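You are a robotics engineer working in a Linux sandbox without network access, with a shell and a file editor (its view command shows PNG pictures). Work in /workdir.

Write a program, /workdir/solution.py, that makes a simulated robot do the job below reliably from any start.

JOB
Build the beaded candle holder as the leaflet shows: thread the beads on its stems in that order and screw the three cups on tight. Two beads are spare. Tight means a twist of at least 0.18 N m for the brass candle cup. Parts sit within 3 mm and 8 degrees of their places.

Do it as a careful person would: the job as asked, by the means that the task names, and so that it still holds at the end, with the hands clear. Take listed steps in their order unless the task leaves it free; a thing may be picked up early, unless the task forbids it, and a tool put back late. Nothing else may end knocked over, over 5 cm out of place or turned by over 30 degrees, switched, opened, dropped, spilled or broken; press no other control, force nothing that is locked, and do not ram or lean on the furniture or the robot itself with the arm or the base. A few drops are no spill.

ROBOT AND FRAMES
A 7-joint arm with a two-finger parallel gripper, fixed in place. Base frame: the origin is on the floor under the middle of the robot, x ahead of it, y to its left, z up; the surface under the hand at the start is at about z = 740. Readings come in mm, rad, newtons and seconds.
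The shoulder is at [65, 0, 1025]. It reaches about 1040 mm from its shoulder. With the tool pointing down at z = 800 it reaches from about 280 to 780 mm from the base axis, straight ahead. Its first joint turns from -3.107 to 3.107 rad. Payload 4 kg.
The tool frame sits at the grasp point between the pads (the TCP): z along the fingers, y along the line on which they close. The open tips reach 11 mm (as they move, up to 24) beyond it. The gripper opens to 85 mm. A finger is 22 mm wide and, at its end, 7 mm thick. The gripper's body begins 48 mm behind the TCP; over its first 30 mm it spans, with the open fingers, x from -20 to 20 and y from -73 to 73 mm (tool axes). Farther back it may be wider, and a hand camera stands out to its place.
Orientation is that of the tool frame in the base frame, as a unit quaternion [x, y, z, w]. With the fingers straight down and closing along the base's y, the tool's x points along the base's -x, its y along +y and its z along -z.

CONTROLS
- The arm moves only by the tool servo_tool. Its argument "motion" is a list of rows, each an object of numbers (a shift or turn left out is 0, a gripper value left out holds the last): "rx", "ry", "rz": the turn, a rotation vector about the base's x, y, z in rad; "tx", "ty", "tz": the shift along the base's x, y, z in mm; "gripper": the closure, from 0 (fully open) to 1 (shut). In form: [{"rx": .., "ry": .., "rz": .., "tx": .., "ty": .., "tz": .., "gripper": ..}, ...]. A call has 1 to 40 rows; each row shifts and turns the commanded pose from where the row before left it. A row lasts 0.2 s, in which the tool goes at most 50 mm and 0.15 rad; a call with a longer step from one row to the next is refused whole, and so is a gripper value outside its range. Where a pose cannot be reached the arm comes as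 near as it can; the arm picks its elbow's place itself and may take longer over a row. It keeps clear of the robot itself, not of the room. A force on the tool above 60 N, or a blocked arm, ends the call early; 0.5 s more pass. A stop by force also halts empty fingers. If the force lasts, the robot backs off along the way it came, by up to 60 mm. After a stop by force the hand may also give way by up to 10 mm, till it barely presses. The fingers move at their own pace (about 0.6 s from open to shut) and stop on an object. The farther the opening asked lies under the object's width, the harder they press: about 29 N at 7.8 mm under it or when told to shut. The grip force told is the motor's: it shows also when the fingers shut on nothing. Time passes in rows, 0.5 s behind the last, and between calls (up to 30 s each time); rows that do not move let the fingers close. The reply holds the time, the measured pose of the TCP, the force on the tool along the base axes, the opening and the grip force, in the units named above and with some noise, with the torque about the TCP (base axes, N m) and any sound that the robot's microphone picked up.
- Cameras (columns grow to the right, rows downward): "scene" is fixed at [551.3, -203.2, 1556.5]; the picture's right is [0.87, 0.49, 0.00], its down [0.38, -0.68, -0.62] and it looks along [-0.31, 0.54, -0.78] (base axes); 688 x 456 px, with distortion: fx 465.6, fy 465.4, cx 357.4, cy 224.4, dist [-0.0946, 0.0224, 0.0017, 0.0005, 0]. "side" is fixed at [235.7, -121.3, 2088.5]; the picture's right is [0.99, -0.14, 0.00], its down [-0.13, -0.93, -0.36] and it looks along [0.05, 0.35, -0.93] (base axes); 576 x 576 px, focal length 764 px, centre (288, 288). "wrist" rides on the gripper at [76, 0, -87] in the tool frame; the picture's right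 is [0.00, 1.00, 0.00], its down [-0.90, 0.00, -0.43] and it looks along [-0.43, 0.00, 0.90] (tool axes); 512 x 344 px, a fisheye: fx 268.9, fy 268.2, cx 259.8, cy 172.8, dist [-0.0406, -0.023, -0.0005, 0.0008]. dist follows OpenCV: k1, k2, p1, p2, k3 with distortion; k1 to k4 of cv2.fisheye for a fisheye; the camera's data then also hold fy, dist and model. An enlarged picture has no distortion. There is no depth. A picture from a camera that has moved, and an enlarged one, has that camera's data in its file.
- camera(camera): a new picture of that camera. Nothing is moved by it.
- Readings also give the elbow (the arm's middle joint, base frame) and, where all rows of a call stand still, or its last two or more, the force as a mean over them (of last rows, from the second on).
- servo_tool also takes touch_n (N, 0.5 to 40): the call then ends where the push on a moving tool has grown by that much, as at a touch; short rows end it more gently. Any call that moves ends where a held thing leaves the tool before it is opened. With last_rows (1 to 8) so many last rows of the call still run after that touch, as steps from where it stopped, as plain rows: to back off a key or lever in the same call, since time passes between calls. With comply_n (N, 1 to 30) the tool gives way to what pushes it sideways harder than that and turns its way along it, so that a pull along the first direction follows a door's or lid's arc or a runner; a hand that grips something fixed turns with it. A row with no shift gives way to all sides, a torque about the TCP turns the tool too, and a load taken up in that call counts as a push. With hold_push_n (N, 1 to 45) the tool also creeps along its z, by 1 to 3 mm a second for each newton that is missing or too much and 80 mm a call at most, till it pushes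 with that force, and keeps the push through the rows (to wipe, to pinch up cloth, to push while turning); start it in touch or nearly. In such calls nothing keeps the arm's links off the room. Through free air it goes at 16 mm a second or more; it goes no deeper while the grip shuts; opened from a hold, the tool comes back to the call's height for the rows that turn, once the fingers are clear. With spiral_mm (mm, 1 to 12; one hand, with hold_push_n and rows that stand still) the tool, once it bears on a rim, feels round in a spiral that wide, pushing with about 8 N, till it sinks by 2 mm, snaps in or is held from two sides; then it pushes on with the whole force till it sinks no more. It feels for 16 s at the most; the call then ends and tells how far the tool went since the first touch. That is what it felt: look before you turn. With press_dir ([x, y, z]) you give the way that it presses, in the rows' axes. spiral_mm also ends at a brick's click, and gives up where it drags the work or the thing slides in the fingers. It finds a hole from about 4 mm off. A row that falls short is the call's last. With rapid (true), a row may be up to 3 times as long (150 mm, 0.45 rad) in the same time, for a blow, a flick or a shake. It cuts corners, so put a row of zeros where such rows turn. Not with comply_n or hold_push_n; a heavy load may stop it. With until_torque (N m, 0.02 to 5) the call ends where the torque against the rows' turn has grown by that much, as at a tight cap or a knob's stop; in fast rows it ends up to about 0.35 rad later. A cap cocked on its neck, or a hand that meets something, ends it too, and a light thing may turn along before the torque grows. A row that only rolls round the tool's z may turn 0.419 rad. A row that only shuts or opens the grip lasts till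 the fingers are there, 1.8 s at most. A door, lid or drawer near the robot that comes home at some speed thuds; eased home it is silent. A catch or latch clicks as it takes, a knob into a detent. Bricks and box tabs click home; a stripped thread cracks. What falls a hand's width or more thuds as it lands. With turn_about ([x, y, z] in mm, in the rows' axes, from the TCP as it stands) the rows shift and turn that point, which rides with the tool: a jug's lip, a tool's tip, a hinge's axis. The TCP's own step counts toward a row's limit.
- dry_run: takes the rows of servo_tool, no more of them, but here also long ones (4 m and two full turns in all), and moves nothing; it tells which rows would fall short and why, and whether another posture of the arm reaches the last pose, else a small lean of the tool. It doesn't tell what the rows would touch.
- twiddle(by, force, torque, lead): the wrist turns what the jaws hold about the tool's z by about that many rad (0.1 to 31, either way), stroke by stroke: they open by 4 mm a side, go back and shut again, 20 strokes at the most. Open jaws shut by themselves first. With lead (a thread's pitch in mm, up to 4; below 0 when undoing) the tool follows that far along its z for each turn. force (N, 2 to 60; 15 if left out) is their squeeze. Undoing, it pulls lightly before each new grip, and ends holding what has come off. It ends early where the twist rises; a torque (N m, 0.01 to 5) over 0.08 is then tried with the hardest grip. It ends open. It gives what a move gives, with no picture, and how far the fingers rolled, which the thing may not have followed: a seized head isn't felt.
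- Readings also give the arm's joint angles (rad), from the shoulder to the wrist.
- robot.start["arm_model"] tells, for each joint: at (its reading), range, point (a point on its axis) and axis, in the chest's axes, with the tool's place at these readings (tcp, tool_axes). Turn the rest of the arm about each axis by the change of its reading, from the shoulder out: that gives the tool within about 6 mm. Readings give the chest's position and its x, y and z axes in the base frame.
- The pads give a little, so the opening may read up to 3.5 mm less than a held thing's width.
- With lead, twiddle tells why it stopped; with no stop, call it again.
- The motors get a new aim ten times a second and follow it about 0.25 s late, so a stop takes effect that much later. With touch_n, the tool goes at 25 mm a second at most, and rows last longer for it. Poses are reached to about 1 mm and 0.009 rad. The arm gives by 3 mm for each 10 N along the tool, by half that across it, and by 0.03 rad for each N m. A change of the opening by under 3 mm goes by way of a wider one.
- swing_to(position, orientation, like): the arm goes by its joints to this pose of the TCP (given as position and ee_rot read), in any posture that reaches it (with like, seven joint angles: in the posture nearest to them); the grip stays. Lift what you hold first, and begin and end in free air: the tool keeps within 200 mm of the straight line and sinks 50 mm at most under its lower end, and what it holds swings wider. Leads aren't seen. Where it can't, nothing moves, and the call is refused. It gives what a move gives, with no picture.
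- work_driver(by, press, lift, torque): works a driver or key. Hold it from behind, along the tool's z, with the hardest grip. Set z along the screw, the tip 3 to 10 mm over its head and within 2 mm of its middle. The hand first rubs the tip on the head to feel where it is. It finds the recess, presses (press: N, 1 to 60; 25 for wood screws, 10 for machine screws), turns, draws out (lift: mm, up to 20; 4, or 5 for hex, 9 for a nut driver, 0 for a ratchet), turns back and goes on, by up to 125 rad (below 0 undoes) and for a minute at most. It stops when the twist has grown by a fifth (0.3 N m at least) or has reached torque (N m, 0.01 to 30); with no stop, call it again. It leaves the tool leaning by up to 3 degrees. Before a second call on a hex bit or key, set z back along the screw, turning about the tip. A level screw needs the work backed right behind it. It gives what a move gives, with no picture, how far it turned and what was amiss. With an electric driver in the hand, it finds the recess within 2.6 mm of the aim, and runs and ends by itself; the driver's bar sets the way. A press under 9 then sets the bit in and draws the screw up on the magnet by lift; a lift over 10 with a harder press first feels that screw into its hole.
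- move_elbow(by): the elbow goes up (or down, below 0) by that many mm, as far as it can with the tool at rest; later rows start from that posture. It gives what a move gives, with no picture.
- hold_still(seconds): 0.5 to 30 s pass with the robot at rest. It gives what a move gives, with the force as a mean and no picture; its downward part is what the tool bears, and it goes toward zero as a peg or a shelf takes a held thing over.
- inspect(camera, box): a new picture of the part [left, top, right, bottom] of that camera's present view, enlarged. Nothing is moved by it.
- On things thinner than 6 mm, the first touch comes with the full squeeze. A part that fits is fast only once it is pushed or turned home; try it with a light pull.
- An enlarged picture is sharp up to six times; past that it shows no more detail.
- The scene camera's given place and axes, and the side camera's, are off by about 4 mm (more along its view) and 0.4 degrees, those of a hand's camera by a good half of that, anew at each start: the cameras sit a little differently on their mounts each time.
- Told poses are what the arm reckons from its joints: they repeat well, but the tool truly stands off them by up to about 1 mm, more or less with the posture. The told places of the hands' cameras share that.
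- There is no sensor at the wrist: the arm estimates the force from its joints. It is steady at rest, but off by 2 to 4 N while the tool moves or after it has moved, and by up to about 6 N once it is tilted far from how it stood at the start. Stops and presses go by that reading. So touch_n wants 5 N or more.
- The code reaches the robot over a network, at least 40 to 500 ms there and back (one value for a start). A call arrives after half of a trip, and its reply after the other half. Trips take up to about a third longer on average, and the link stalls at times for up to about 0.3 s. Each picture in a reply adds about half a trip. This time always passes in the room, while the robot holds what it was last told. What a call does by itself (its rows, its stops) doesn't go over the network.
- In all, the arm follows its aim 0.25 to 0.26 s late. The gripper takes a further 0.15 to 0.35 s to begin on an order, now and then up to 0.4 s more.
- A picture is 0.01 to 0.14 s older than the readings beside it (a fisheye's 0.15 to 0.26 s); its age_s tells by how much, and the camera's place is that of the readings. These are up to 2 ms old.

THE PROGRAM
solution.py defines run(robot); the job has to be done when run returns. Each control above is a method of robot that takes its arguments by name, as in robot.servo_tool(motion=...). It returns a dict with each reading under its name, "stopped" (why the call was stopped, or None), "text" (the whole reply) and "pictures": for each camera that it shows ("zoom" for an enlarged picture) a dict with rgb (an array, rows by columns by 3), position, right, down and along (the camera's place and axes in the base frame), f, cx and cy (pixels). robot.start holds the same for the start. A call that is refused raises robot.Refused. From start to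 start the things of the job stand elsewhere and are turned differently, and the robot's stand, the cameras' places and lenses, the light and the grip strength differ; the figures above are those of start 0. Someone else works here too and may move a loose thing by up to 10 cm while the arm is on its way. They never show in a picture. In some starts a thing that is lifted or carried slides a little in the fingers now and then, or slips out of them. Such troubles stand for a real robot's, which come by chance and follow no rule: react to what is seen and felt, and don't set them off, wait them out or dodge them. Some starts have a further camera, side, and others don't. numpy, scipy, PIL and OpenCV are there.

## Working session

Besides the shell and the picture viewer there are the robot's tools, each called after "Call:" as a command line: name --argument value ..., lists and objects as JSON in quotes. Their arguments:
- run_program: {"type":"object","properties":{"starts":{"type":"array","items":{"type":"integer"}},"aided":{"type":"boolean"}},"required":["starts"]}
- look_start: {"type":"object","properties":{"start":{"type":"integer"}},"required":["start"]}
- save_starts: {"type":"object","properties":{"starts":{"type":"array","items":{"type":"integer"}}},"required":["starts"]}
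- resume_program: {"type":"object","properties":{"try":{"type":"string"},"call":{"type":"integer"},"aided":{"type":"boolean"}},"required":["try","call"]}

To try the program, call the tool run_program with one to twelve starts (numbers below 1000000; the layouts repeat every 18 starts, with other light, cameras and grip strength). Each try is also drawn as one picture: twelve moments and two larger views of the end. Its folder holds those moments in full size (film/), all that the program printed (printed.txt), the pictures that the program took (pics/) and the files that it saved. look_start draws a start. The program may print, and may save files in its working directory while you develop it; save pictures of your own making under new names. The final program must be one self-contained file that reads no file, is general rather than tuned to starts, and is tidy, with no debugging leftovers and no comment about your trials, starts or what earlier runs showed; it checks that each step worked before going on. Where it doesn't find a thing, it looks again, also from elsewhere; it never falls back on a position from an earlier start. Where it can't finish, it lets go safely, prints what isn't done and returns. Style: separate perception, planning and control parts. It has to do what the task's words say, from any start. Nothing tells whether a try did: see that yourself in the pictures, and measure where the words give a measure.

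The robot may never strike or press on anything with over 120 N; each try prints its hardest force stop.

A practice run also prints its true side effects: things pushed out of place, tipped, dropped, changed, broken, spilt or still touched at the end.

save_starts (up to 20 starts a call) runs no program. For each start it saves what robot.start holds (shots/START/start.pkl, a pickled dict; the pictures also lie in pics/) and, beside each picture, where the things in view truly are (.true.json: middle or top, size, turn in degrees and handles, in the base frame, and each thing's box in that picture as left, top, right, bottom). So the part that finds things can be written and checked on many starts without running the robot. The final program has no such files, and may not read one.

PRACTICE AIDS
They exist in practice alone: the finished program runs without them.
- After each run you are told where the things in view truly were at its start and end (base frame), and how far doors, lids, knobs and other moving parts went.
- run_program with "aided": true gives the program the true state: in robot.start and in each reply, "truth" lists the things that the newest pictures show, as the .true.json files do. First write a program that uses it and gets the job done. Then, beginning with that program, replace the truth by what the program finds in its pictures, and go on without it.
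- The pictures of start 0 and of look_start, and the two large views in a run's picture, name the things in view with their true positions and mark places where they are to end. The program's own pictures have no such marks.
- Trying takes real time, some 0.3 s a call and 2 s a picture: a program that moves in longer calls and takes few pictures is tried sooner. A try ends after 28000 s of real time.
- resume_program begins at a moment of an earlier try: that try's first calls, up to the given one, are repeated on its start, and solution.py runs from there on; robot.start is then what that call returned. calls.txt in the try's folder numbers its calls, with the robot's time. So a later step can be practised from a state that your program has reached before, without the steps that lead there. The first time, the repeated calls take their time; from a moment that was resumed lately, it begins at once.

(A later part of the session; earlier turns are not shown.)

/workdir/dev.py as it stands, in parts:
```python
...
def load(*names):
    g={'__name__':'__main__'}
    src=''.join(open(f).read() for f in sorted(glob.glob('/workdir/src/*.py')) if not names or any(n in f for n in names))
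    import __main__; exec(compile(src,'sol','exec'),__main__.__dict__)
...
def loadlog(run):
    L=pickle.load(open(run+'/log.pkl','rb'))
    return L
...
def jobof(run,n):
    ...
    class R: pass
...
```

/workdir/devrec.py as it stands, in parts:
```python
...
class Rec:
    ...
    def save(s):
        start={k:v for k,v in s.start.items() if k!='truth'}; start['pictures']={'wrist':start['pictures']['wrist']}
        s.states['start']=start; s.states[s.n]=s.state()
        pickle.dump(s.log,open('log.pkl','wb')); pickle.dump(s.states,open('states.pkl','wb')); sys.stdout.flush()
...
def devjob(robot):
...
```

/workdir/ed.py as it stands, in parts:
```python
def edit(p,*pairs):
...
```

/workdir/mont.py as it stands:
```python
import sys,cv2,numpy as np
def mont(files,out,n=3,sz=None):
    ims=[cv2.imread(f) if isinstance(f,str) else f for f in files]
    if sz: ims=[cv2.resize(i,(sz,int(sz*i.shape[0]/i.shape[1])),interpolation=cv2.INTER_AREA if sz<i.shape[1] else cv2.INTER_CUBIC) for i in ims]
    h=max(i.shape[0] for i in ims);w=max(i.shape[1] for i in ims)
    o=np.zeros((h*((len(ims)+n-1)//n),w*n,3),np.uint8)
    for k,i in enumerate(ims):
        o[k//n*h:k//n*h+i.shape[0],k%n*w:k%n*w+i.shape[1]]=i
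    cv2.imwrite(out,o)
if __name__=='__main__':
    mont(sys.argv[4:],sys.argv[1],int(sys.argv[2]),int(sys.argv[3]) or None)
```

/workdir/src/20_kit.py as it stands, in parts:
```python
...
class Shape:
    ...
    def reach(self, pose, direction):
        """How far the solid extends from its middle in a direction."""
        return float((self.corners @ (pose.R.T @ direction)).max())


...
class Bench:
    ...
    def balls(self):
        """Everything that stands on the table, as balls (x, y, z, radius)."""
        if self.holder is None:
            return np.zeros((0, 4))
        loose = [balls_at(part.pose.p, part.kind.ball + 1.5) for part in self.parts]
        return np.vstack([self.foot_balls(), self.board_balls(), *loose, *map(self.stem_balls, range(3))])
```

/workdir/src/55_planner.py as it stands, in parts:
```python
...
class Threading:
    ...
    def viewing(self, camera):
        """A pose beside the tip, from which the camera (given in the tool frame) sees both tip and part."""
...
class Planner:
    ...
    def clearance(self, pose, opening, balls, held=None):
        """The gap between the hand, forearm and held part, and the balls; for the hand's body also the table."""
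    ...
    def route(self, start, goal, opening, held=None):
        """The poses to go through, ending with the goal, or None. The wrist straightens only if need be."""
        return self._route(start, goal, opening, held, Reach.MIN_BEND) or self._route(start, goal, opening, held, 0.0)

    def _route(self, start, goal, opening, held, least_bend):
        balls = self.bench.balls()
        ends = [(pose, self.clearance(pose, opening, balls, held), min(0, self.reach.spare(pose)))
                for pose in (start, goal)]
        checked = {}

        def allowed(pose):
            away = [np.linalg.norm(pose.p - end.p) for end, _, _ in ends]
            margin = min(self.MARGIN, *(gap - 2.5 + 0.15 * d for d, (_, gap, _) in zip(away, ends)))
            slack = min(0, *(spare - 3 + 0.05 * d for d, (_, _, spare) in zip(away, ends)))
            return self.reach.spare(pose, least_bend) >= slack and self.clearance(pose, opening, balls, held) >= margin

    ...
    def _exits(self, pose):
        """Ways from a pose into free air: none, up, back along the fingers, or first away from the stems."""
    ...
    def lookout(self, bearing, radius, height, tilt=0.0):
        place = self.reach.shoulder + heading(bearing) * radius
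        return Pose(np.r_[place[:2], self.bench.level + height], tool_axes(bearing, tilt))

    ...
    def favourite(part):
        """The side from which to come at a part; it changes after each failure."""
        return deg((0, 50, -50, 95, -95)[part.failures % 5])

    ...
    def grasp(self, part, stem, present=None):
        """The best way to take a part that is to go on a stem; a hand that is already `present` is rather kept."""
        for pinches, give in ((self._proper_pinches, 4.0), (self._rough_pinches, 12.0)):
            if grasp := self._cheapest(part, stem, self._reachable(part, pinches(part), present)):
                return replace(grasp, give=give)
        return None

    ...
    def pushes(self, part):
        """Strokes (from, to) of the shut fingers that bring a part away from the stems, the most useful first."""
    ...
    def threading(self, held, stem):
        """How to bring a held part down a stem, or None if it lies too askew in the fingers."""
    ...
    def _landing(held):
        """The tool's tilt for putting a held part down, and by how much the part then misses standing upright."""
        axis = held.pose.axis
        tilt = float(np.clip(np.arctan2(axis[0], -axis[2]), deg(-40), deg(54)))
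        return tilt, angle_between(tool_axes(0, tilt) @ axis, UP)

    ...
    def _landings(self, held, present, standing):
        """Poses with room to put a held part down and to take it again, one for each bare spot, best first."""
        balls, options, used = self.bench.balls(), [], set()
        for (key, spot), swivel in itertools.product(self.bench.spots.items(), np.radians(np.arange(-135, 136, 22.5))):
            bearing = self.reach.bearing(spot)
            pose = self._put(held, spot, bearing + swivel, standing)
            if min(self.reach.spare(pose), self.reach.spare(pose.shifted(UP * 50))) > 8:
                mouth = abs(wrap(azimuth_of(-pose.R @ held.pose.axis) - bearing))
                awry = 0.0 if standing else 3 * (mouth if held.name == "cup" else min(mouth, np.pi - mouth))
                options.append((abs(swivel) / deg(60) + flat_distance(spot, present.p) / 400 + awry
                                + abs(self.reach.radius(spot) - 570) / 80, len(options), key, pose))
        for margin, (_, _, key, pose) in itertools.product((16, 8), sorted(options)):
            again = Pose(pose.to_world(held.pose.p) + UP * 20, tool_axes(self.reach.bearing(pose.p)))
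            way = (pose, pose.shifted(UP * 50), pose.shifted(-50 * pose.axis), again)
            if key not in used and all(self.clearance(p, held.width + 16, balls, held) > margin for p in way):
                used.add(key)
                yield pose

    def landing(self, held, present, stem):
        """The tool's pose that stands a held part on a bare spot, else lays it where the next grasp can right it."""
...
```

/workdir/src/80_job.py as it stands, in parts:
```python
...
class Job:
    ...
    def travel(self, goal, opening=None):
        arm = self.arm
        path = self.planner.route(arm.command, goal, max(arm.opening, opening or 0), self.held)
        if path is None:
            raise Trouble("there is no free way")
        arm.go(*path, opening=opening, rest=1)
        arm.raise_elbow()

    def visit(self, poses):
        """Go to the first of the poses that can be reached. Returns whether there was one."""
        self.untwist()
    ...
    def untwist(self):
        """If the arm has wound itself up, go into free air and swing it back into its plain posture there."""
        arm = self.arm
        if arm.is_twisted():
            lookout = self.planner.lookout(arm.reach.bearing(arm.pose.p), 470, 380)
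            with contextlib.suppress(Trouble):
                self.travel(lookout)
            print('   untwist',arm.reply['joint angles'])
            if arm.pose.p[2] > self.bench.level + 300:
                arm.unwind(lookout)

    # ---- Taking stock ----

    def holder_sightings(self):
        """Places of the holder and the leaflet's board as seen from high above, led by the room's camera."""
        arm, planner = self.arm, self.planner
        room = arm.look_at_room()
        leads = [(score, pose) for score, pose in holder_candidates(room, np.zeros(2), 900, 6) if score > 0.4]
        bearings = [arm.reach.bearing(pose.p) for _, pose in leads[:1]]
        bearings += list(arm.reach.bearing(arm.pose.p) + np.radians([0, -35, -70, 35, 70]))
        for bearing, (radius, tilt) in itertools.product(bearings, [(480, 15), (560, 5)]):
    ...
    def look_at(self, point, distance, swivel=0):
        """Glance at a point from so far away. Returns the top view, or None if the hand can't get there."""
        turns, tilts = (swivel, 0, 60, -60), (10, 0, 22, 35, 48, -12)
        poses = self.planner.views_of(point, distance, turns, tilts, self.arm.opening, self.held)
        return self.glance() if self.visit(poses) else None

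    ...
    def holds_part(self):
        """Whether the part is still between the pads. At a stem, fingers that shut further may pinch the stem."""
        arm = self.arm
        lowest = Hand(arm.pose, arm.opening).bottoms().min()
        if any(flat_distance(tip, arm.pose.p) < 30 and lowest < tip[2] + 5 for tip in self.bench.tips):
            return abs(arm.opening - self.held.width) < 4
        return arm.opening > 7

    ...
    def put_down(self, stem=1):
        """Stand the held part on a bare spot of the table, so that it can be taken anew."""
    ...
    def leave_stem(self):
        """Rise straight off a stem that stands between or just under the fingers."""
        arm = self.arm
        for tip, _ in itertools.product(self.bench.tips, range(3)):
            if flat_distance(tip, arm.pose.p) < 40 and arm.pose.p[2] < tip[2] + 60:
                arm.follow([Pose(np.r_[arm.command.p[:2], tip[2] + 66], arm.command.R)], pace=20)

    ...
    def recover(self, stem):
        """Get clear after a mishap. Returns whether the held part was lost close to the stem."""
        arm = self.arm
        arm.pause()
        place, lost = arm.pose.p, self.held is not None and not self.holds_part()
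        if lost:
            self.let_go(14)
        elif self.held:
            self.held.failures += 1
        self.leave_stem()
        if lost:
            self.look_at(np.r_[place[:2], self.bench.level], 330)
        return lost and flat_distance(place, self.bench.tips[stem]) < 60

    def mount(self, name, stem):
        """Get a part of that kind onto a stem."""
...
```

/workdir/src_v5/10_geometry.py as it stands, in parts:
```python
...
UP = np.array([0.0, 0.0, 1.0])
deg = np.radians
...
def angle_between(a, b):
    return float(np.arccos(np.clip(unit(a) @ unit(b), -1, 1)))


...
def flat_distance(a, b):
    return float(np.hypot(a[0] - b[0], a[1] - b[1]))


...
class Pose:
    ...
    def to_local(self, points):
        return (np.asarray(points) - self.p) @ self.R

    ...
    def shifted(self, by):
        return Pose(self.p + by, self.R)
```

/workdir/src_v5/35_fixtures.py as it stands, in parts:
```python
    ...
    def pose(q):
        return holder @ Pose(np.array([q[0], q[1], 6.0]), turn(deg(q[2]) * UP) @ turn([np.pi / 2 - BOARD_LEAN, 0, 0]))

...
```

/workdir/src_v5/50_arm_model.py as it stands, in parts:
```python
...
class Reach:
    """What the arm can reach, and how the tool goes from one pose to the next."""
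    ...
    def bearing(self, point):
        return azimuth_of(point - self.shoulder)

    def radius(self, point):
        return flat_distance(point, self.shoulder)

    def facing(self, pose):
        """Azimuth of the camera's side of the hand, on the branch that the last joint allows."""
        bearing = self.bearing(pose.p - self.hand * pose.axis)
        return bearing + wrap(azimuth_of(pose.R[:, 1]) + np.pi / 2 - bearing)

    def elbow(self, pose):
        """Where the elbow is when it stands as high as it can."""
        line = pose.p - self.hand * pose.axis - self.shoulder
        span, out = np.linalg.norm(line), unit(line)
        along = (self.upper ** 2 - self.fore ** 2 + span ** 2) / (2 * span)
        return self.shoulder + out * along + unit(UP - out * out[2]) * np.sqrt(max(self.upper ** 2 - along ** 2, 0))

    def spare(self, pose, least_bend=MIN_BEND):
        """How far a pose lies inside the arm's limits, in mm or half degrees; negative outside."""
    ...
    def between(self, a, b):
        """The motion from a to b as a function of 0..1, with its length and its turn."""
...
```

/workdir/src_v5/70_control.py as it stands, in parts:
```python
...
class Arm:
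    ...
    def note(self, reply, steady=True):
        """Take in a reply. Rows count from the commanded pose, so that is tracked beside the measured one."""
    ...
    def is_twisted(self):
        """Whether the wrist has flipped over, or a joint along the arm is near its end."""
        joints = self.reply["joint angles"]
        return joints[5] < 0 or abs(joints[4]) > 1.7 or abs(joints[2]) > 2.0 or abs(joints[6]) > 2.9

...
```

```bash
cd /workdir && cat src/50_arm_model.py; cat > t62.py <<'EOF'
from dev import *; load()
run='runs/051_start25'
S=pickle.load(open(run+'/states.pkl','rb')); print([k for k in S if k!='start'][-12:])
L=loadlog(run)
for l in L[-32:]:
    r=l['reply']; print(l['n'],l.get('name'),l['cam'] if 'cam' in l else '',np.array(r['position']),np.array(r['joint angles']),r['stopped'])
print(l.keys())
EOF
python3 t62.py | cut -c1-200; cat devrec.py | cut -c1-260
```

```text
# ======================================================================================
# Planning
# ======================================================================================

class Reach:
    """What the arm can reach, and how the tool goes from one pose to the next."""
    MAX_ROLL = deg(140)
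    MIN_BEND, MAX_BEND = deg(14), deg(108)

    def __init__(self, start):
        model = start["arm_model"]
        points = np.array(model["point"], float) + start["chest position"]
        self.shoulder = np.r_[points[0, :2], points[1, 2]]
        self.upper = np.linalg.norm(points[3] - points[1])
        self.fore = np.linalg.norm(points[5] - points[3])
        self.hand = np.linalg.norm(np.array(model["tcp"]) - model["point"][5])

    def bearing(self, point):
        return azimuth_of(point - self.shoulder)

    def radius(self, point):
        return flat_distance(point, self.shoulder)

    def facing(self, pose):
        """Azimuth of the camera's side of the hand, on the branch that the last joint allows."""
        bearing = self.bearing(pose.p - self.hand * pose.axis)
        return bearing + wrap(azimuth_of(pose.R[:, 1]) + np.pi / 2 - bearing)

    def elbow(self, pose):
        """Where the elbow is when it stands as high as it can."""
        line = pose.p - self.hand * pose.axis - self.shoulder
        span, out = np.linalg.norm(line), unit(line)
        along = (self.upper ** 2 - self.fore ** 2 + span ** 2) / (2 * span)
        return self.shoulder + out * along + unit(UP - out * out[2]) * np.sqrt(max(self.upper ** 2 - along ** 2, 0))

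    def spare(self, pose, least_bend=MIN_BEND):
        """How far a pose lies inside the arm's limits, in mm or half degrees; negative outside."""
        wrist = pose.p - self.hand * pose.axis
        span = np.linalg.norm(wrist - self.shoulder)
        room = min(self.upper + self.fore - 14 - span, span - 270, self.radius(wrist) - 230)
        if room < 0:
            return room
        bend = angle_between(wrist - self.elbow(pose), pose.axis)
        roll = abs(self.facing(pose) - self.bearing(wrist))
        return min(room, 2 * np.degrees(min(self.MAX_BEND - bend, bend - least_bend, self.MAX_ROLL - roll)))

    def between(self, a, b):
        """The motion from a to b as a function of 0..1, with its length and its turn."""
        spin = self.facing(b) - self.facing(a)
        rest = Rotation.from_matrix(turn(-spin * UP) @ b.R @ a.R.T).as_rotvec()

        def at(s):
            return Pose(a.p + s * (b.p - a.p), turn(s * spin * UP) @ turn(s * rest) @ a.R)
        return at, float(np.linalg.norm(b.p - a.p)), abs(spin) + float(np.linalg.norm(rest))
[330, 331, 332, 333, 334, 335, 336, 337, 338, 339, 340, 341]
235 None zoom [348.9 345.3 817.2] [ 0.94  0.62  0.1   1.81 -0.1   0.7   0.79] None
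240 None zoom [348.1 346.9 805.8] [ 0.94  0.65  0.09  1.82 -0.09  0.68  0.78] None
242 None zoom [453.6 474.6 919.3] [ 1.02  0.85  0.34  0.98 -0.26  1.35  0.05] None
246 None zoom [463.1 484.5 853.5] [ 1.    0.94  0.31  1.   -0.26  1.24  0.06] None
250 None zoom [463.  484.6 946.8] [ 0.99  0.86  0.32  0.86 -0.25  1.44  0.13] None
252 None wrist [ 10.3 758.7 817.6] [ 1.7   1.12  0.18  0.75 -0.17  1.02  0.  ] None
253 None zoom [ 10.3 758.7 817.6] [ 1.7   1.12  0.18  0.75 -0.17  1.02  0.  ] None
258 None zoom [ 11.5 772.1 807.2] [ 1.69  1.18  0.18  0.65 -0.17  1.06 -0.01] None
260 None zoom [388.2 529.7 941.1] [ 1.25  0.66  0.38  1.32 -0.24  0.94 -0.07] None
267 None wrist [400.  490.3 969. ] [ 1.13  0.62  0.32  1.27 -0.22  1.11  0.15] None
269 None zoom [403.2 545.2 964.9] [ 1.1   0.9   0.29  0.72 -0.23  1.54  0.1 ] None
271 None zoom [403.3 545.4 965.6] [ 1.03  0.69  0.16  1.15 -0.27  1.08  0.63] None
273 None zoom [403.4 545.5 954.2] [ 1.11  0.91  0.31  0.74 -0.24  1.52  0.1 ] None
275 None zoom [403.  545.5 954.8] [ 1.15  0.92  0.45  0.74 -0.35  1.53 -0.72] None
277 None zoom [343.5 604.9 934.3] [ 1.21  1.    0.28  0.61 -0.24  1.55  0.09] None
279 None zoom [342.7 604.7 934.8] [ 1.24  1.    0.4   0.62 -0.34  1.56 -0.75] None
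281 None zoom [463.7 484.4 934.6] [ 1.    0.87  0.32  0.88 -0.25  1.42  0.13] None
283 None zoom [462.9 484.3 934.8] [ 1.06  0.89  0.48  0.89 -0.37  1.44 -0.69] None
285 None zoom [403.2 544.8 965.6] [ 1.1   0.9   0.29  0.71 -0.23  1.55  0.1 ] None
287 None zoom [403.8 544.6 966.6] [ 1.16  0.92  0.5   0.72 -0.39  1.57 -0.88] None
289 None zoom [404.3 544.8 965.8] [ 1.24  1.02  0.68  0.55 -0.4   1.72 -1.8 ] None
291 None zoom [404.1 545.  966.1] [ 0.99  0.69  0.09  1.15 -0.22  1.09  0.6 ] None
293 None zoom [475.5 500.6 916.3] [ 0.99  0.86  0.27  0.96 -0.22  1.26  0.12] None
299 None wrist [471.4 495.4 954.3] [ 1.    0.74  0.26  1.08 -0.2   1.16  0.12] None
301 None zoom [413.4 427.  861.4] [ 0.68  0.65 -0.26  2.28 -0.17 -0.65  0.26] None
305 None zoom [510.1 470.4 847.8] [ 0.49  0.99 -0.37  1.02 -0.05  1.11  1.44] None
313 None wrist [484.5 481.2 952.7] [ 0.84  0.74 -0.01  1.09  0.01  1.14 -0.  ] None
315 None wrist [512.3 494.5 840.5] [ 0.65  1.2  -0.5   0.55  0.3   1.52  1.99] None
316 None zoom [512.3 494.5 840.5] [ 0.65  1.2  -0.5   0.55  0.3   1.52  1.99] None
321 None zoom [506.2 498.2 832.2] [ 0.65  1.2  -0.5   0.58  0.3   1.49  1.98] None
340 None scene [ 379.2  357.  1060.6] [ 0.75  0.42 -0.14  1.28  0.05  1.45 -0.04] None
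341 None zoom [ 379.2  357.  1060.6] [ 0.75  0.42 -0.14  1.28  0.05  1.45 -0.04] None
dict_keys(['pic', 'cam', 'tag', 'n', 'truth', 'state', 'reply'])

import sys, pickle, time, base64, zlib, traceback
STATE=None
class Rec:
    def __init__(s,robot):
        s._r=robot; s.start=robot.start; s.Refused=robot.Refused; s.log=[]; s.last=robot.start; s.tag=''; s.n=0; s.state=lambda:None; s.states={}
    def __getattr__(s,k):
        f=getattr(s._r,k)
        def g(**a):
            s.states[s.n]=s.state()
            s.n+=1
            r=f(**a)
            if 'position' in r: s.last=r
            if r.get('stopped') or r.get('heard') or k=='twiddle': print(f'   [{s.n} {k} t={r["time"]}]',r.get('stopped'),'|',r.get('heard'),'|',r['position'],r['wrist_force'],r['opening'],r.get('fingers rolled',''))
            for c,p in r.get('pictures',{}).items():
                p=dict(p); p['rgb']=cv2.imencode('.jpg',np.ascontiguousarray(p['rgb'][...,::-1]),[1,95,cv2.IMWRITE_JPEG_SAMPLING_FACTOR,cv2.IMWRITE_JPEG_SAMPLING_FACTOR_444])[1].ravel()
                s.log.append(dict(pic=p,cam=c,tag=s.tag,n=s.n,truth=r.get('truth'),state=s.state(),reply={k:v for k,v in s.last.items() if k not in('pictures','truth','arm_model','text')}))
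            return r
        return g
    def save(s):
        start={k:v for k,v in s.start.items() if k!='truth'}; start['pictures']={'wrist':start['pictures']['wrist']}
        s.states['start']=start; s.states[s.n]=s.state()
        pickle.dump(s.log,open('log.pkl','wb')); pickle.dump(s.states,open('states.pkl','wb')); sys.stdout.flush()
def dump(job):
    b=job.bench; P=lambda p:p and (p.p,p.R)
    return dict(level=b.level,holder=P(b.holder),board=P(b.board),tips=list(b.tips),stacks=[list(x) for x in b.stacks],parts=[(p.name,P(p.pose),p.detail) for p in b.parts],cor=P(job.arm.correction),held=job.held and (job.held.name,P(job.held.pose)),grey=b.grey
def devjob(robot):
    sys.stdout=open('log.txt','w',buffering=1); robot=Rec(robot); np.set_printoptions(precision=2,suppress=True,linewidth=200,floatmode='fixed')
    if STATE: robot.start,st=pickle.loads(zlib.decompress(base64.b64decode(STATE)))
    j=Job(robot); robot.state=lambda:dump(j)
    if STATE:
        b=j.bench; b.holder=Pose(*st['holder']); b.board=Pose(*st['board']); b.tips=list(st['tips']); b.stacks=tuple(st['stacks'])
        b.parts=[Part(n,Pose(*p),d,{n:1.}) for n,p,d in st['parts']]; j.arm.correction=Pose(*st['cor']); j.arm.unwound=j.calibrated=True
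        b.grey=st.get('grey',GREY); b.spots={tuple(p[:2]//30):p.astype(float) for p in st.get('spots',[])}; j.tight=st.get('tight',set())
        j.held=st['held'] and Part(st['held'][0],Pose(*st['held'][1]),width=KINDS[st['held'][0]].width)
        j.arm.note(robot.hold_still(seconds=.5),steady=False)
    return j,robot
```

```bash
cd /workdir && for s in 28; do echo "--- $s"; awk '/== DROP/{n=NR} {a[NR]=$0} END{for(i=n;i<=NR;i++)print a[i]}' runs/051_start$s/log.txt | grep -v "^sight" | cut -c1-170 | head -70; done; tail -5 runs/051_start20/log.txt | cut -c1-200
```

```text
--- 28
== DROP red [-66.47 -24.11 202.80] t 709.0 call 401
   [402 servo_tool t=710.3] None | thud | [304.4, 539.8, 942.7] [-1.6, 2.4, -2.7] 60.5 
  TROUBLE dropped
stems [ -0.19   0.01 146.67] 0.03 [1, 0, 2]
  settled red 0 None t 760.6
   elbow 43
   loose red [403.63 509.85 778.19] tilt 85 sup 0.79 hole 0.56 share 1.00 height 0.8 floor 766
   untwist [0.761, 0.405, -0.361, 1.136, 0.14, 1.623, -0.11]
survey [('blue', np.float64(6.7)), ('cup', np.float64(4.0)), ('cup', np.float64(4.2)), ('cup', np.float64(4.7)), ('green', np.float64(6.1)), ('orange', np.float64(0.1)), 
   elbow 104
   loose red [305.05 537.15 781.99] tilt 0 sup 0.82 hole 0.70 share 1.00 height 1.9 floor 766
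   grasp cost 18.9 tilt 43 swivel -6
   grip 22.4 36.0 [ 0.35 -0.65  0.17]
   held [-0.29  0.45 16.59] [ 0.68  0.00 -0.74] moved 0.9 1deg sup 0.83 hole 0.72 share 0.89
   held [ 0.40  0.26 16.85] [ 0.67 -0.00 -0.74] moved 0.8 0deg sup 0.80 hole 0.65 share 0.85
   tip [-0.31 -1.06 -0.00] sup 0.66 share 1.00 tilt 43 depth 36
   held [ 0.33  0.40 16.77] [ 0.67 -0.00 -0.74] moved 0.2 0deg sup 0.77 hole 0.55 share 0.86
   inserted depth 35.9 of 36.0 [ 0.38 -0.15] lean 0.4 [1.2, -0.2, -2.9]
   elbow 33
   untwist [0.714, 0.485, -0.815, 1.126, -2.8, -1.662, 2.869]
   stack red [ 0.29  0.50 -0.45] along 2.5 sup 0.74 hole 0.52
  settled red 0 -0.4493394192406748 t 899.0
== red 2 call 486
   loose red [403.42 510.00 777.84] tilt 85 sup 0.78 hole 0.52 share 1.00 height 0.5 floor 766
   untwist [1.051, 0.37, 0.129, 1.162, -0.047, 1.606, 0.047]
survey [('blue', np.float64(8.6)), ('cup', np.float64(5.7)), ('cup', np.float64(6.7)), ('cup', np.float64(7.7)), ('green', np.float64(9.4)), ('orange', np.float64(0.0)), 
   elbow 39
   loose red [403.65 509.66 778.00] tilt 85 sup 0.80 hole 0.69 share 1.00 height 0.6 floor 766
   elbow 25
   untwist [0.55, 0.478, -0.775, 1.126, -2.813, -1.658, 2.882]
   elbow 26
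   elbow 31
   untwist [1.386, 0.485, -0.813, 1.129, -2.794, -1.66, 2.868]
   elbow 30
   untwist [1.189, 0.48, -0.785, 1.129, -2.808, -1.656, 2.878]
   elbow 32
   untwist [0.904, 0.487, -0.808, 1.126, -2.794, -1.662, 2.868]
   elbow 56
survey [('blue', np.float64(2.3)), ('cup', np.float64(1.0)), ('cup', np.float64(1.0)), ('cup', np.float64(1.3)), ('green', 1.3), ('orange', np.float64(2.0)), ('pink', np.
   elbow 33
   loose red [403.43 509.93 778.01] tilt 95 sup 0.79 hole 0.61 share 1.00 height 0.6 floor 766
   untwist [1.539, 0.48, 1.012, 1.173, 2.738, -1.686, -2.803]
   elbow 39
   elbow 66
   untwist [2.368, 0.672, 1.506, 1.176, 2.44, -1.838, -2.557]
   elbow 92
   elbow 61
   untwist [2.035, 0.656, 1.468, 1.169, 2.466, -1.829, -2.585]
   elbow 92
   elbow 47
   untwist [1.314, 0.452, 0.878, 1.166, 2.794, -1.67, -2.85]
survey [('blue', np.float64(5.1)), ('cup', np.float64(2.1)), ('cup', np.float64(2.2)), ('cup', np.float64(2.5)), ('green', np.float64(4.0)), ('orange', np.float64(3.4)), 
   loose red [403.38 509.81 778.09] tilt 85 sup 0.78 hole 0.54 share 1.00 height 0.7 floor 766
  TROUBLE no red part is in sight and within reach
CANNOT GO ON no red part is in sight and within reach
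   untwist [1.157, 0.377, 0.295, 1.159, -0.108, 1.618, 0.091]
LEFT ['the left stem lacks: cup', 'the middle stem lacks: orange, blue, cup', 'the right stem lacks: red, cup'] parts [('cup', array([ 58.04, 582.06, 760.50])), ('cup', a
CANNOT GO ON the cup part does not go on its stem
   elbow 76
   untwist [0.262, 0.504, -0.883, 1.124, -2.756, -1.674, 2.843]
   elbow 31
LEFT ['the middle stem lacks: cup'] parts [('pink', array([588.51, 533.96, 749.50])), ('green', array([466.83, 405.38, 753.00]))]
```

```bash
cd /workdir && cat > t63.py <<'EOF'
from dev import *; load()
j,l=jobof('runs/051_start25',321); P=j.planner; a=j.arm; b=j.bench
print('held',j.held.pose.p,j.held.pose.axis,'local',b.holder.to_local(a.pose.p),'spare',a.reach.spare(a.pose),'gap',P.clearance(a.pose,a.opening,b.balls(),j.held),P.clearance(a.pose,a.opening,b.balls()))
print([(p.name,b.holder.to_local(p.pose.p)) for p in b.parts])
plan=P.threading(j.held,1); goal=plan.viewing(a.mount.p)
print('goal',b.holder.to_local(goal.p),a.reach.spare(goal),P.clearance(goal,a.opening,b.balls(),j.held))
for ex in P._exits(a.pose):
    p=a.pose; out=[]
    for q in ex:
        at,_,_=a.reach.between(p,q)
        out+=[(round(a.reach.spare(at(s))),round(P.clearance(at(s),a.opening,b.balls(),j.held))) for s in np.linspace(0,1,6)]; p=q
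    print([b.holder.to_local(q.p).round() for q in ex],out)
print(P.route(a.pose,goal,a.opening,j.held))
print([P.route(a.pose,P.lookout(a.reach.bearing(a.pose.p),r,320),a.opening,j.held) is not None for r in (430,480,530)])
EOF
python3 t63.py; grep -n "fell short" runs/051_start20/log.txt | head -2; sed -n 1,2000p runs/051_start20/calls.txt | sed -n 795,825p | cut -c1-200
```

```text
held [ 0.15 -0.08 18.05] [ 0.14  0.03 -0.99] local [105.47  39.74  92.2 ] spare 17.477352062751038 gap 8.539828348936215 8.539828348936215
[('green', array([-209.76,  -79.66,   13.  ])), ('pink', array([-350.23,   27.09,    9.5 ])), ('cup', array([-133.92, -196.52,   20.5 ])), ('red', array([  82.73, -102.42,   15.5 ])), ('cup', array([ -26.44, -122.17,   20.5 ])), ('red', array([  52.3 , -171.51,   15.5 ])), ('cup', array([ 210.67, -168.58,   20.5 ])), ('blue', array([306.14, 103.51,  13.  ])), ('orange', array([424.58, 117.56,  13.  ]))]
goal [ -0.49 -17.99 199.84] 83.47521455376786 9.88890747909564
[] []
[array([105.,  40., 130.])] [(17, 9), (16, 9), (15, 8), (14, 7), (12, 8), (10, 11)]
[array([105.,  40., 190.])] [(17, 9), (33, 8), (37, 12), (36, 22), (35, 24), (34, 33)]
[array([105.,  40., 250.])] [(17, 9), (30, 9), (37, 21), (36, 31), (35, 56), (34, 84)]
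[array([105.,  40., 340.])] [(17, 9), (26, 19), (31, 34), (33, 77), (31, 282), (26, 330)]
[array([112.,  43., 132.])] [(17, 9), (15, 10), (13, 11), (11, 11), (9, 14), (7, 18)]
[array([124.,  50., 210.])] [(17, 9), (11, 11), (4, 24), (-3, 33), (-12, 45), (-21, 63)]
[array([140.,  59., 309.])] [(17, 9), (5, 21), (-9, 40), (-26, 73), (-45, 263), (-66, 307)]
[array([105.,  65., 107.]), array([105.,  65., 130.])] [(17, 9), (12, 11), (7, 15), (1, 19), (-4, 23), (-10, 27), (-10, 27), (8, 28), (26, 29), (37, 30), (36, 29), (34, 29)]
[array([105.,  65., 107.]), array([105.,  65., 190.])] [(17, 9), (12, 11), (7, 15), (1, 19), (-4, 23), (-10, 27), (-10, 27), (6, 28), (21, 33), (36, 40), (36, 45), (34, 51)]
[array([105.,  65., 107.]), array([105.,  65., 250.])] [(17, 9), (12, 11), (7, 15), (1, 19), (-4, 23), (-10, 27), (-10, 27), (3, 32), (15, 42), (26, 51), (35, 70), (34, 93)]
[array([105.,  65., 107.]), array([105.,  65., 340.])] [(17, 9), (12, 11), (7, 15), (1, 19), (-4, 23), (-10, 27), (-10, 27), (-1, 40), (5, 55), (7, 91), (7, 285), (4, 330)]
None
[False, True, True]
385:  TROUBLE the arm fell short
388:  TROUBLE the arm fell short
795 1496.8 s camera
796 1497.2 s inspect
797 1502.0 s servo_tool
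798 1502.0 s camera
799 1502.4 s inspect
800 1505.9 s servo_tool
801 1509.1 s servo_tool
802 1510.2 s servo_tool
803 1511.8 s servo_tool
804 1511.9 s inspect
805 1520.0 s servo_tool
806 1521.1 s hold_still
807 1524.1 s servo_tool
808 1526.2 s move_elbow
809 1529.1 s servo_tool
810 1530.1 s hold_still
811 1532.9 s servo_tool
812 1535.0 s move_elbow
813 1537.9 s servo_tool
814 1539.0 s hold_still
815 1541.8 s servo_tool
816 1543.8 s move_elbow
817 1546.7 s servo_tool
818 1547.7 s hold_still
819 1550.5 s servo_tool
820 1552.5 s move_elbow
821 1555.5 s servo_tool
822 1556.5 s hold_still
823 1559.3 s servo_tool
824 1561.5 s move_elbow
825 1564.3 s servo_tool
```

```bash
cd /workdir && cat >> t63.py <<'EOF'
def show(p,q):
    at,_,_=a.reach.between(p,q)
    return [(round(a.reach.spare(at(s),0)),round(P.clearance(at(s),a.opening,b.balls(),j.held))) for s in np.linspace(0,1,11)]
for ex in P._exits(a.pose)[2:5]:
  for r,h in ((520,250),(470,360),(480,320)):
    hub=P.lookout(a.reach.bearing(a.pose.p),r,h); print(b.holder.to_local(ex[-1].p).round(),r,h,show(ex[-1],hub))
print(P.route(P.lookout(a.reach.bearing(a.pose.p),480,320),goal,a.opening,j.held))
print([b.holder.to_local(q.p).round() for q in P.route(a.pose,P.lookout(a.reach.bearing(a.pose.p),480,320),a.opening,j.held)])
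EOF
python3 t63.py | tail -11
```

```text
[105.  40. 190.] 480 320 [(34, 33), (61, 36), (88, 46), (92, 59), (86, 77), (78, 250), (71, 264), (64, 278), (58, 292), (54, 307), (51, 321)]
[105.  40. 250.] 520 250 [(34, 84), (61, 82), (84, 79), (83, 78), (80, 80), (76, 84), (72, 90), (68, 247), (66, 248), (66, 250), (68, 251)]
[105.  40. 250.] 470 360 [(34, 84), (61, 252), (79, 264), (76, 276), (70, 288), (63, 300), (56, 312), (50, 324), (44, 336), (41, 349), (38, 361)]
[105.  40. 250.] 480 320 [(34, 84), (61, 88), (82, 256), (79, 264), (74, 272), (69, 280), (63, 288), (58, 296), (54, 304), (52, 313), (51, 321)]
[105.  40. 340.] 520 250 [(26, 330), (44, 322), (57, 314), (62, 306), (62, 298), (61, 290), (60, 282), (59, 274), (61, 266), (63, 259), (68, 251)]
[105.  40. 340.] 470 360 [(26, 330), (42, 333), (54, 336), (53, 339), (50, 342), (47, 345), (43, 348), (40, 351), (38, 354), (37, 358), (38, 361)]
[105.  40. 340.] 480 320 [(26, 330), (43, 329), (56, 328), (57, 327), (55, 326), (53, 325), (50, 324), (49, 323), (48, 322), (49, 322), (51, 321)]
[Pose(p=array([390.45, 532.26, 939.84]), R=array([[ 0.7 ,  0.71,  0.12],
       [ 0.7 , -0.71,  0.08],
       [ 0.14,  0.03, -0.99]]))]
[array([112.,  43., 132.]), array([ 116., -149.,  440.]), array([ 116., -149.,  320.])]
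```

```bash
cd /workdir && python3 - <<'EOF'
from ed import edit
edit('src/55_planner.py',
('''        """The poses to go through, ending with the goal, or None. The wrist straightens only if need be."""
        return self._route(start, goal, opening, held, Reach.MIN_BEND) or self._route(start, goal, opening, held, 0.0)

    def _route(self, start, goal, opening, held, least_bend):
''','''        """The poses to go through, ending with the goal, or None.

        Only if need be does the wrist straighten, or the hand stay for a stretch as near to things as at its ends.
        """
        terms = (Reach.MIN_BEND, 0.0), (0.0, 0.0), (0.0, 90.0)
        return next(filter(None, (self._route(start, goal, opening, held, *term) for term in terms)), None)

    def _route(self, start, goal, opening, held, least_bend, stretch):
'''),
("gap - 2.5 + 0.15 * d for d,","gap - 2.5 + 0.15 * max(0, d - stretch) for d,"))
EOF
python3 t63.py | sed -n '15,18p' | cut -c1-200
cat > t64.py <<'EOF'
from dev import *; load()
j,l=jobof('runs/051_start20',804); P=j.planner; a=j.arm; b=j.bench
print('held',j.held.pose.p,j.held.pose.axis,'pose',a.pose.p,a.pose.axis,l['reply']['joint angles'],'spare',a.reach.spare(a.pose),P._landing(j.held))
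pose=P.landing(j.held,a.pose,1); goal=pose.shifted(UP*50)
print('goal',goal.p,goal.axis,a.reach.spare(goal),np.degrees(a.reach.facing(goal)-a.reach.bearing(goal.p)))
def info(p):
    r=a.reach; w=p.p-r.hand*p.axis
    return (round(np.degrees(angle_between(w-r.elbow(p),p.axis))),round(np.degrees(r.facing(p)-r.bearing(w))),round(r.radius(w)),round(r.spare(p,0)))
p=a.pose
for q in P.route(a.pose,goal,a.opening,j.held):
    at,_,_=a.reach.between(p,q); print(q.p,[info(at(s)) for s in np.linspace(0,1,11)]); p=q
m=a.robot.start['arm_model']; print(m['range'])
EOF
python3 t64.py; sed -n 383,392p runs/051_start20/log.txt | cut -c1-400
```

```text
[array([105.,  65., 107.]), array([105.,  65., 340.])] [(17, 9), (12, 11), (7, 15), (1, 19), (-4, 23), (-10, 27), (-10, 27), (-1, 40), (5, 55), (7, 91), (7, 285), (4, 330)]
[Pose(p=array([506.2, 498.2, 930. ]), R=array([[-0.97,  0.23,  0.03],
       [ 0.23,  0.93,  0.28],
       [ 0.03,  0.28, -0.96]])), Pose(p=array([390.45, 532.26, 939.84]), R=array([[ 0.7 ,  0.71,  0.12],
held [12.56  0.65 27.  ] [-0.85 -0.   -0.53] pose [519.8 169.7 831. ] [ 0.63 -0.52 -0.57] [1.232, 0.899, 0.496, 1.958, -2.08, -0.679, 0.592] spare 87.62580738245923 (-0.6981317007977318, 0.3155947849749371)
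goal [446.71 329.65 840.24] [-0.06 -0.65 -0.76] 13.17606997957163 44.328388739795905
[443.9 232.3 899.7] [(58, -91, 424, 98), (59, -92, 424, 95), (59, -94, 424, 93), (60, -95, 425, 90), (61, -96, 426, 87), (62, -98, 427, 85), (63, -99, 429, 82), (64, -100, 430, 80), (65, -101, 432, 77), (66, -103, 434, 74), (67, -104, 437, 72)]
[446.71 329.65 840.24] [(67, -104, 437, 72), (52, -88, 391, 103), (38, -70, 364, 76), (27, -49, 364, 55), (29, -30, 392, 58), (40, -15, 440, 81), (55, -2, 496, 106), (69, 9, 553, 78), (82, 17, 603, 51), (94, 25, 643, 29), (101, 32, 668, 13)]
[[-3.05433, 3.05433], [-2.19911, 2.19911], [-3.05433, 3.05433], [0.03491, 2.53073], [-3.05433, 3.05433], [-2.04204, 2.04204], [-3.05433, 3.05433]]
   grip 27.3 28.1 [-0.42 -0.48  0.35]
   held [12.56  0.65 27.00] [-0.85 -0.00 -0.53] moved 1.0 7deg sup 0.68 hole 0.00 share 0.92
  TROUBLE the arm fell short
   elbow 81
   untwist [0.23, 0.492, -0.85, 1.133, -2.777, -1.658, 2.857]
  TROUBLE the arm fell short
   elbow 73
   untwist [0.271, 0.49, -0.833, 1.126, -2.784, -1.663, 2.857]
  TROUBLE the arm fell short
   elbow 73
```

```bash
cd /workdir && for r in runs/05[01]_*; do echo $r $(grep -c untwist $r/log.txt) $(grep -c swing_to $r/calls.txt); done; grep -B3 -A3 swing_to runs/051_start28/calls.txt | head -60; cat runs/051_start20/printed.txt | head; grep -h untwist runs/05[01]_*/log.txt | awk -F, '{print ($6<0)}' | sort | uniq -c
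```

```text
runs/050_start18 4 2
runs/050_start21 23 21
runs/050_start25 3 4
runs/050_start26 6 7
runs/050_start27 2 3
runs/050_start28 6 7
runs/050_start29 0 1
runs/050_start30 3 4
runs/051_start19 0 1
runs/051_start20 19 4
runs/051_start21 2 3
runs/051_start25 1 2
runs/051_start26 2 3
runs/051_start28 12 7
runs/051_start29 4 5
1 0.1 s camera
2 7.6 s swing_to
3 8.8 s servo_tool
4 9.0 s camera
5 12.2 s servo_tool
--
433 770.5 s move_elbow
434 770.8 s inspect
435 790.4 s servo_tool
436 792.2 s swing_to
437 796.4 s servo_tool
438 796.7 s camera
439 799.6 s servo_tool
--
481 873.5 s servo_tool
482 876.6 s servo_tool
483 878.1 s move_elbow
484 896.5 s swing_to
485 899.0 s servo_tool
486 899.3 s inspect
487 904.9 s servo_tool
488 905.2 s inspect
489 923.1 s servo_tool
490 924.2 s swing_to
491 928.3 s servo_tool
492 928.6 s camera
493 931.4 s servo_tool
--
534 1023.0 s camera
535 1026.4 s servo_tool
536 1028.0 s move_elbow
537 1039.8 s swing_to
538 1043.4 s servo_tool
539 1043.6 s camera
540 1046.4 s servo_tool
--
581 1139.2 s camera
582 1141.9 s servo_tool
583 1143.8 s move_elbow
584 1157.4 s swing_to
585 1160.2 s servo_tool
586 1160.4 s camera
587 1163.5 s servo_tool
--
603 1190.4 s servo_tool
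604 1190.7 s inspect
605 1209.9 s servo_tool
606 1211.7 s swing_to
607 1213.5 s servo_tool
608 1213.8 s camera
609 1214.1 s inspect
     44 0
     43 1
```

```bash
cd /workdir && cat > exp5.py <<'EOF'
def run(robot):
    j,robot=devjob(robot); a=j.arm; P=j.planner
    def swing_(goal,like,label):
        t=a.reply['time']
        try:
            a.note(robot.swing_to(position=goal.p.tolist(),like=like,orientation=Rotation.from_matrix(goal.R).as_quat().tolist()),steady=False)
            print(label,'ok',a.reply['joint angles'],'%.1f s'%(a.reply['time']-t)); return True
        except robot.Refused as e: print(label,'REFUSED',e); return False
    try:
        for bearing in (0.0,0.6,1.2,1.8):
            look=P.lookout(bearing,470,380); lean=P.lookout(bearing,680,440,deg(62))
            plain=[bearing,0.3,0,1.4,0,1.4,0]
            swing_(look,plain,'home')
            for sign in (1,-1):
                j.travel(lean); print('at lean',a.reply['joint angles'],a.reach.spare(lean))
                swing_(lean,[bearing+0.3*sign,0.49,-0.83*sign,1.13,-2.78*sign,-0.4,2.86*sign],'flip')
                j.travel(look); print('flipped at look',a.reply['joint angles'])
                if not swing_(look,plain,' direct'):
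                    j.travel(lean); print(' at lean',a.reply['joint angles'])
                    swing_(lean,plain,' via lean')
                    j.travel(look); print(' back',a.reply['joint angles'])
    except Exception: traceback.print_exc(file=sys.stdout)
    robot.save()
EOF
./build.sh exp5.py; sed -n 1,60p src/10_geometry.py | grep -n "def tool_axes" -A8
```

```text
2375 solution.py
```

Call:
run_program --starts '[20]'

```text
start 20: the program ran to its end; ended at 234 s after 56 calls; force stops 0; side effects: none; picture: runs/052_start20/film.png
truly, at the start (base frame, mm): orange bicone bead middle [676.0, 90.0, 751.0], turned -148.0 degrees; white disc bead middle [459.0, 177.0, 745.0], turned 18.0 degrees; blue round bead middle [649.0, 421.0, 751.0], turned -137.0 degrees; teal wheel bead middle [449.0, 640.0, 748.0], turned 12.0 degrees; red barrel bead middle [592.0, -41.0, 759.0], turned 10.0 degrees; black drum bead middle [481.0, 504.0, 755.0], turned -168.0 degrees; white disc bead middle [707.0, -167.0, 745.0], turned -128.0 degrees; red barrel bead middle [492.0, 552.0, 759.0], turned 61.0 degrees; teal wheel bead middle [379.0, 57.0, 748.0], turned -93.0 degrees; orange bicone bead middle [431.0, 486.0, 756.0], turned 122.0 degrees; blue round bead middle [378.0, 316.0, 751.0], turned 114.0 degrees; orange bicone bead middle [608.0, 24.0, 756.0], turned 134.0 degrees; white disc bead middle [510.0, 28.0, 749.0], turned -160.0 degrees; blue round bead middle [439.0, 115.0, 751.0], turned 120.0 degrees; teal wheel bead middle [483.0, -233.0, 748.0], turned -26.0 degrees; red barrel bead middle [456.0, 274.0, 754.0], turned 157.0 degrees
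truly, at the end (base frame, mm): orange bicone bead middle [676.0, 90.0, 751.0], turned -148.0 degrees; white disc bead middle [459.0, 177.0, 745.0], turned 18.0 degrees; blue round bead middle [649.0, 421.0, 751.0], turned -137.0 degrees; teal wheel bead middle [449.0, 640.0, 748.0], turned 12.0 degrees; red barrel bead middle [592.0, -41.0, 759.0], turned 10.0 degrees; black drum bead middle [481.0, 504.0, 755.0], turned -168.0 degrees; white disc bead middle [707.0, -167.0, 745.0], turned -128.0 degrees; red barrel bead middle [492.0, 552.0, 759.0], turned 61.0 degrees; teal wheel bead middle [379.0, 57.0, 748.0], turned -93.0 degrees; orange bicone bead middle [431.0, 486.0, 756.0], turned 122.0 degrees; blue round bead middle [378.0, 316.0, 751.0], turned 114.0 degrees; orange bicone bead middle [608.0, 24.0, 756.0], turned 134.0 degrees; white disc bead middle [510.0, 28.0, 749.0], turned -160.0 degrees; blue round bead middle [439.0, 115.0, 751.0], turned 120.0 degrees; teal wheel bead middle [483.0, -233.0, 748.0], turned -26.0 degrees; red barrel bead middle [456.0, 274.0, 754.0], turned 157.0 degrees
```

```bash
cd /workdir && cat runs/052_start20/log.txt | cut -c1-330
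```

```text
home ok [0.089, 0.379, 0.152, 1.15, -0.058, 1.62, 0.054] 7.0 s
at lean [0.054, 0.265, 0.073, 1.648, -0.127, 0.148, 0.112] -11.193306409286638
flip ok [-0.209, 0.281, -0.272, 1.642, -2.618, -0.162, 2.667] 8.0 s
   elbow 35
flipped at look [-0.438, 0.48, -0.789, 1.127, -2.81, -1.656, 2.878]
 direct REFUSED it found no way there; nothing moved
 at lean [-0.59, 0.377, -0.824, 1.621, -1.967, -0.326, 2.138]
 via lean ok [-0.464, 0.33, -0.623, 1.628, 0.986, 0.246, -0.866] 9.4 s
   elbow 26
 back [-0.435, 0.475, -0.784, 1.131, 0.335, 1.655, -0.257]
at lean [-0.36, 0.304, -0.471, 1.634, 0.801, 0.199, -0.71] -11.193306409286638
flip ok [0.202, 0.265, 0.269, 1.656, 2.595, -0.164, -2.641] 6.4 s
   elbow 29
flipped at look [0.524, 0.463, 0.922, 1.168, 2.78, -1.674, -2.833]
 direct ok [0.084, 0.377, 0.136, 1.15, -0.045, 1.616, 0.038] 15.4 s
home ok [0.733, 0.379, 0.215, 1.154, -0.073, 1.618, 0.063] 2.4 s
at lean [0.641, 0.265, 0.063, 1.646, -0.208, 0.154, 0.199] -11.193306409286638
flip ok [0.182, 0.319, -0.56, 1.63, -2.208, -0.23, 2.309] 6.8 s
   elbow 35
flipped at look [0.164, 0.475, -0.782, 1.133, -2.81, -1.651, 2.887]
 direct ok [0.733, 0.375, 0.223, 1.157, -0.084, 1.613, 0.077] 13.5 s
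at lean [0.663, 0.264, 0.087, 1.651, -0.201, 0.148, 0.185] -11.193306409286638
flip ok [1.044, 0.286, 0.585, 1.662, 2.224, -0.225, -2.323] 8.0 s
   elbow 33
flipped at look [1.124, 0.464, 0.935, 1.168, 2.77, -1.679, -2.826]
 direct ok [0.723, 0.375, 0.202, 1.157, -0.072, 1.613, 0.063] 21.8 s
home ok [1.225, 0.377, 0.044, 1.15, -0.014, 1.614, 0.016] 2.0 s
at lean [1.178, 0.267, -0.019, 1.646, -0.03, 0.147, 0.033] -11.193306409286638
flip ok [0.88, 0.297, -0.424, 1.637, -2.377, -0.195, 2.452] 7.7 s
   elbow 35
flipped at look [0.773, 0.478, -0.771, 1.122, -2.813, -1.66, 2.887]
 direct ok [1.225, 0.374, 0.047, 1.157, -0.021, 1.607, 0.023] 12.4 s
at lean [1.203, 0.267, 0.005, 1.641, -0.01, 0.155, 0.01] -11.193306409286638
flip ok [1.417, 0.265, 0.284, 1.66, 2.58, -0.161, -2.621] 8.5 s
flipped at look [1.717, 0.457, 0.909, 1.168, 2.787, -1.676, -2.845]
 direct REFUSED it found no way there; nothing moved
 at lean [1.656, 0.288, 0.606, 1.655, 2.255, -0.246, -2.353]
 via lean ok [0.698, 0.34, -0.679, 1.63, 1.059, 0.26, -0.927] 4.8 s
   elbow 31
 back [0.761, 0.48, -0.794, 1.127, 0.339, 1.66, -0.264]
home REFUSED it found no way there; nothing moved
at lean [1.377, 0.318, -0.569, 1.634, 0.948, 0.232, -0.836] -11.193306409286638
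flip ok [1.412, 0.311, -0.517, 1.635, -2.257, -0.213, 2.349] 10.1 s
   elbow 36
flipped at look [1.356, 0.483, -0.812, 1.127, -2.793, -1.662, 2.869]
 direct REFUSED it found no way there; nothing moved
 at lean [1.258, 0.354, -0.745, 1.634, -1.991, -0.286, 2.149]
 via lean ok [1.459, 0.3, -0.45, 1.637, 0.806, 0.201, -0.723] 9.1 s
 back [1.358, 0.478, -0.789, 1.131, 0.33, 1.653, -0.258]
at lean [1.419, 0.309, -0.503, 1.628, 0.812, 0.215, -0.719] -11.193306409286638
flip REFUSED it found no way there; nothing moved
flipped at look [1.365, 0.475, -0.778, 1.131, 0.326, 1.651, -0.257]
 direct REFUSED it found no way there; nothing moved
 at lean [1.435, 0.305, -0.48, 1.632, 0.806, 0.208, -0.716]
 via lean ok [1.436, 0.304, -0.48, 1.632, 0.806, 0.206, -0.717] 0.9 s
 back [1.356, 0.487, -0.813, 1.126, 0.351, 1.663, -0.278]
```

```bash
cd /workdir && python3 - <<'EOF'
from ed import edit
edit('src/80_job.py',
('''        """If the arm has wound itself up, go into free air and swing it back into its plain posture there."""
        arm = self.arm
        if arm.is_twisted():
            lookout = self.planner.lookout(arm.reach.bearing(arm.pose.p), 470, 380)
''','''        """If the arm has wound itself up, go into free air and swing it back into its plain posture there.

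        Where that swing is too wide, it is made with the tool leaning outward and the wrist nearly straight.
        """
        arm = self.arm
        for radius, height, tilt in ((470, 380, 0), (680, 440, 60)):
            if not arm.is_twisted():
                return
            lookout = self.planner.lookout(arm.reach.bearing(arm.pose.p), radius, height, deg(tilt))
'''),
('''    # ---- Taking stock ----
''','''    def stand_back(self):
        """Take the hand well clear of the work."""
        bearing = self.arm.reach.bearing(self.arm.pose.p)
        self.visit(self.planner.lookout(bearing, radius, 320) for radius in (430, 480, 530))

    # ---- Taking stock ----
'''),
('''            self.look_at(np.r_[place[:2], self.bench.level], 330)
''','''            self.look_at(np.r_[place[:2], self.bench.level], 330)
        elif self.held and self.held.failures > 3:
            self.stand_back()
'''),
('''        arm = self.arm
        for _ in range(4):
            self.leave_stem()
            if self.held and arm.opening > 7:
                with contextlib.suppress(Trouble):
                    self.put_down()
        bearing = arm.reach.bearing(arm.pose.p)
        self.visit(self.planner.lookout(bearing, radius, 320) for radius in (430, 480, 530))
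''','''        for _ in range(6):
            self.leave_stem()
            self.stand_back()
            if self.held is None or not self.holds_part():
                return
            self.held.failures += 1
            with contextlib.suppress(Trouble):
                self.put_down()
'''))
edit('src/55_planner.py',
('''                options.append((abs(swivel) / deg(60) + flat_distance(spot, present.p) / 400 + awry
                                + abs(self.reach.radius(spot) - 570) / 80, len(options), key, pose))''',
'''                options.append((abs(swivel - self.favourite(held)) / deg(60) + flat_distance(spot, present.p) / 400
                                + awry + abs(self.reach.radius(spot) - 570) / 80, len(options), key, pose))'''))
EOF
sed -n '/def untwist/,/Taking stock/p' src/80_job.py; sed -n '/def withdraw/,/def left/p' src/80_job.py
cat > t65.py <<'EOF'
from dev import *; load()
import time
j,l=jobof('runs/051_start28',609); P=j.planner; a=j.arm; b=j.bench
print(b.stacks,[(p.name,b.holder.to_local(p.pose.p)) for p in b.parts])
for p in b.parts:
    if p.name=='red':
        print(b.holder.R.T@p.pose.axis); t=time.time(); print(P.grasp(p,2),list(itertools.islice(P.pushes(p),2)),time.time()-t)
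EOF
python3 t65.py; ls runs/051_start28/pics | tail -8
```

```text
    def untwist(self):
        """If the arm has wound itself up, go into free air and swing it back into its plain posture there.

        Where that swing is too wide, it is made with the tool leaning outward and the wrist nearly straight.
        """
        arm = self.arm
        for radius, height, tilt in ((470, 380, 0), (680, 440, 60)):
            if not arm.is_twisted():
                return
            lookout = self.planner.lookout(arm.reach.bearing(arm.pose.p), radius, height, deg(tilt))
            with contextlib.suppress(Trouble):
                self.travel(lookout)
            print('   untwist',arm.reply['joint angles'])
            if arm.pose.p[2] > self.bench.level + 300:
                arm.unwind(lookout)

    def stand_back(self):
        """Take the hand well clear of the work."""
        bearing = self.arm.reach.bearing(self.arm.pose.p)
        self.visit(self.planner.lookout(bearing, radius, 320) for radius in (430, 480, 530))

    # ---- Taking stock ----
    def withdraw(self):
        """Put down what is still held, and take the hand well clear of the work."""
        for _ in range(6):
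            self.leave_stem()
            self.stand_back()
            if self.held is None or not self.holds_part():
                return
            self.held.failures += 1
            with contextlib.suppress(Trouble):
                self.put_down()

    def left_to_do(self):
(['orange', 'white', 'blue', 'teal', 'red'], ['black', 'white', 'red', 'teal'], ['orange', 'white', 'blue', 'teal']) [('cup', array([-270.87, -167.86,   20.5 ])), ('cup', array([-133.46, -137.1 ,   20.5 ])), ('green', array([-206.35,  -41.4 ,   13.  ])), ('orange', array([117.64, -96.91,  13.  ])), ('cup', array([   8.57, -148.25,   20.5 ])), ('red', array([24.6 , 25.28, 37.36])), ('blue', array([-129.55,  115.33,   13.  ])), ('pink', array([-328.98,   87.48,    9.5 ])), ('white', array([ 403.89, -259.29,    6.5 ]))]
[-0.69 -0.72  0.08]
None [] 15.671457052230835
665_wrist.json
665_wrist.png
667_zoom.json
667_zoom.png
671_scene.json
671_scene.png
672_zoom.json
672_zoom.png
```

```bash
cd /workdir && python3 mont.py v/a.png 2 600 runs/051_start28/pics/{667,672}_zoom.png
```

```text
(no output)
```

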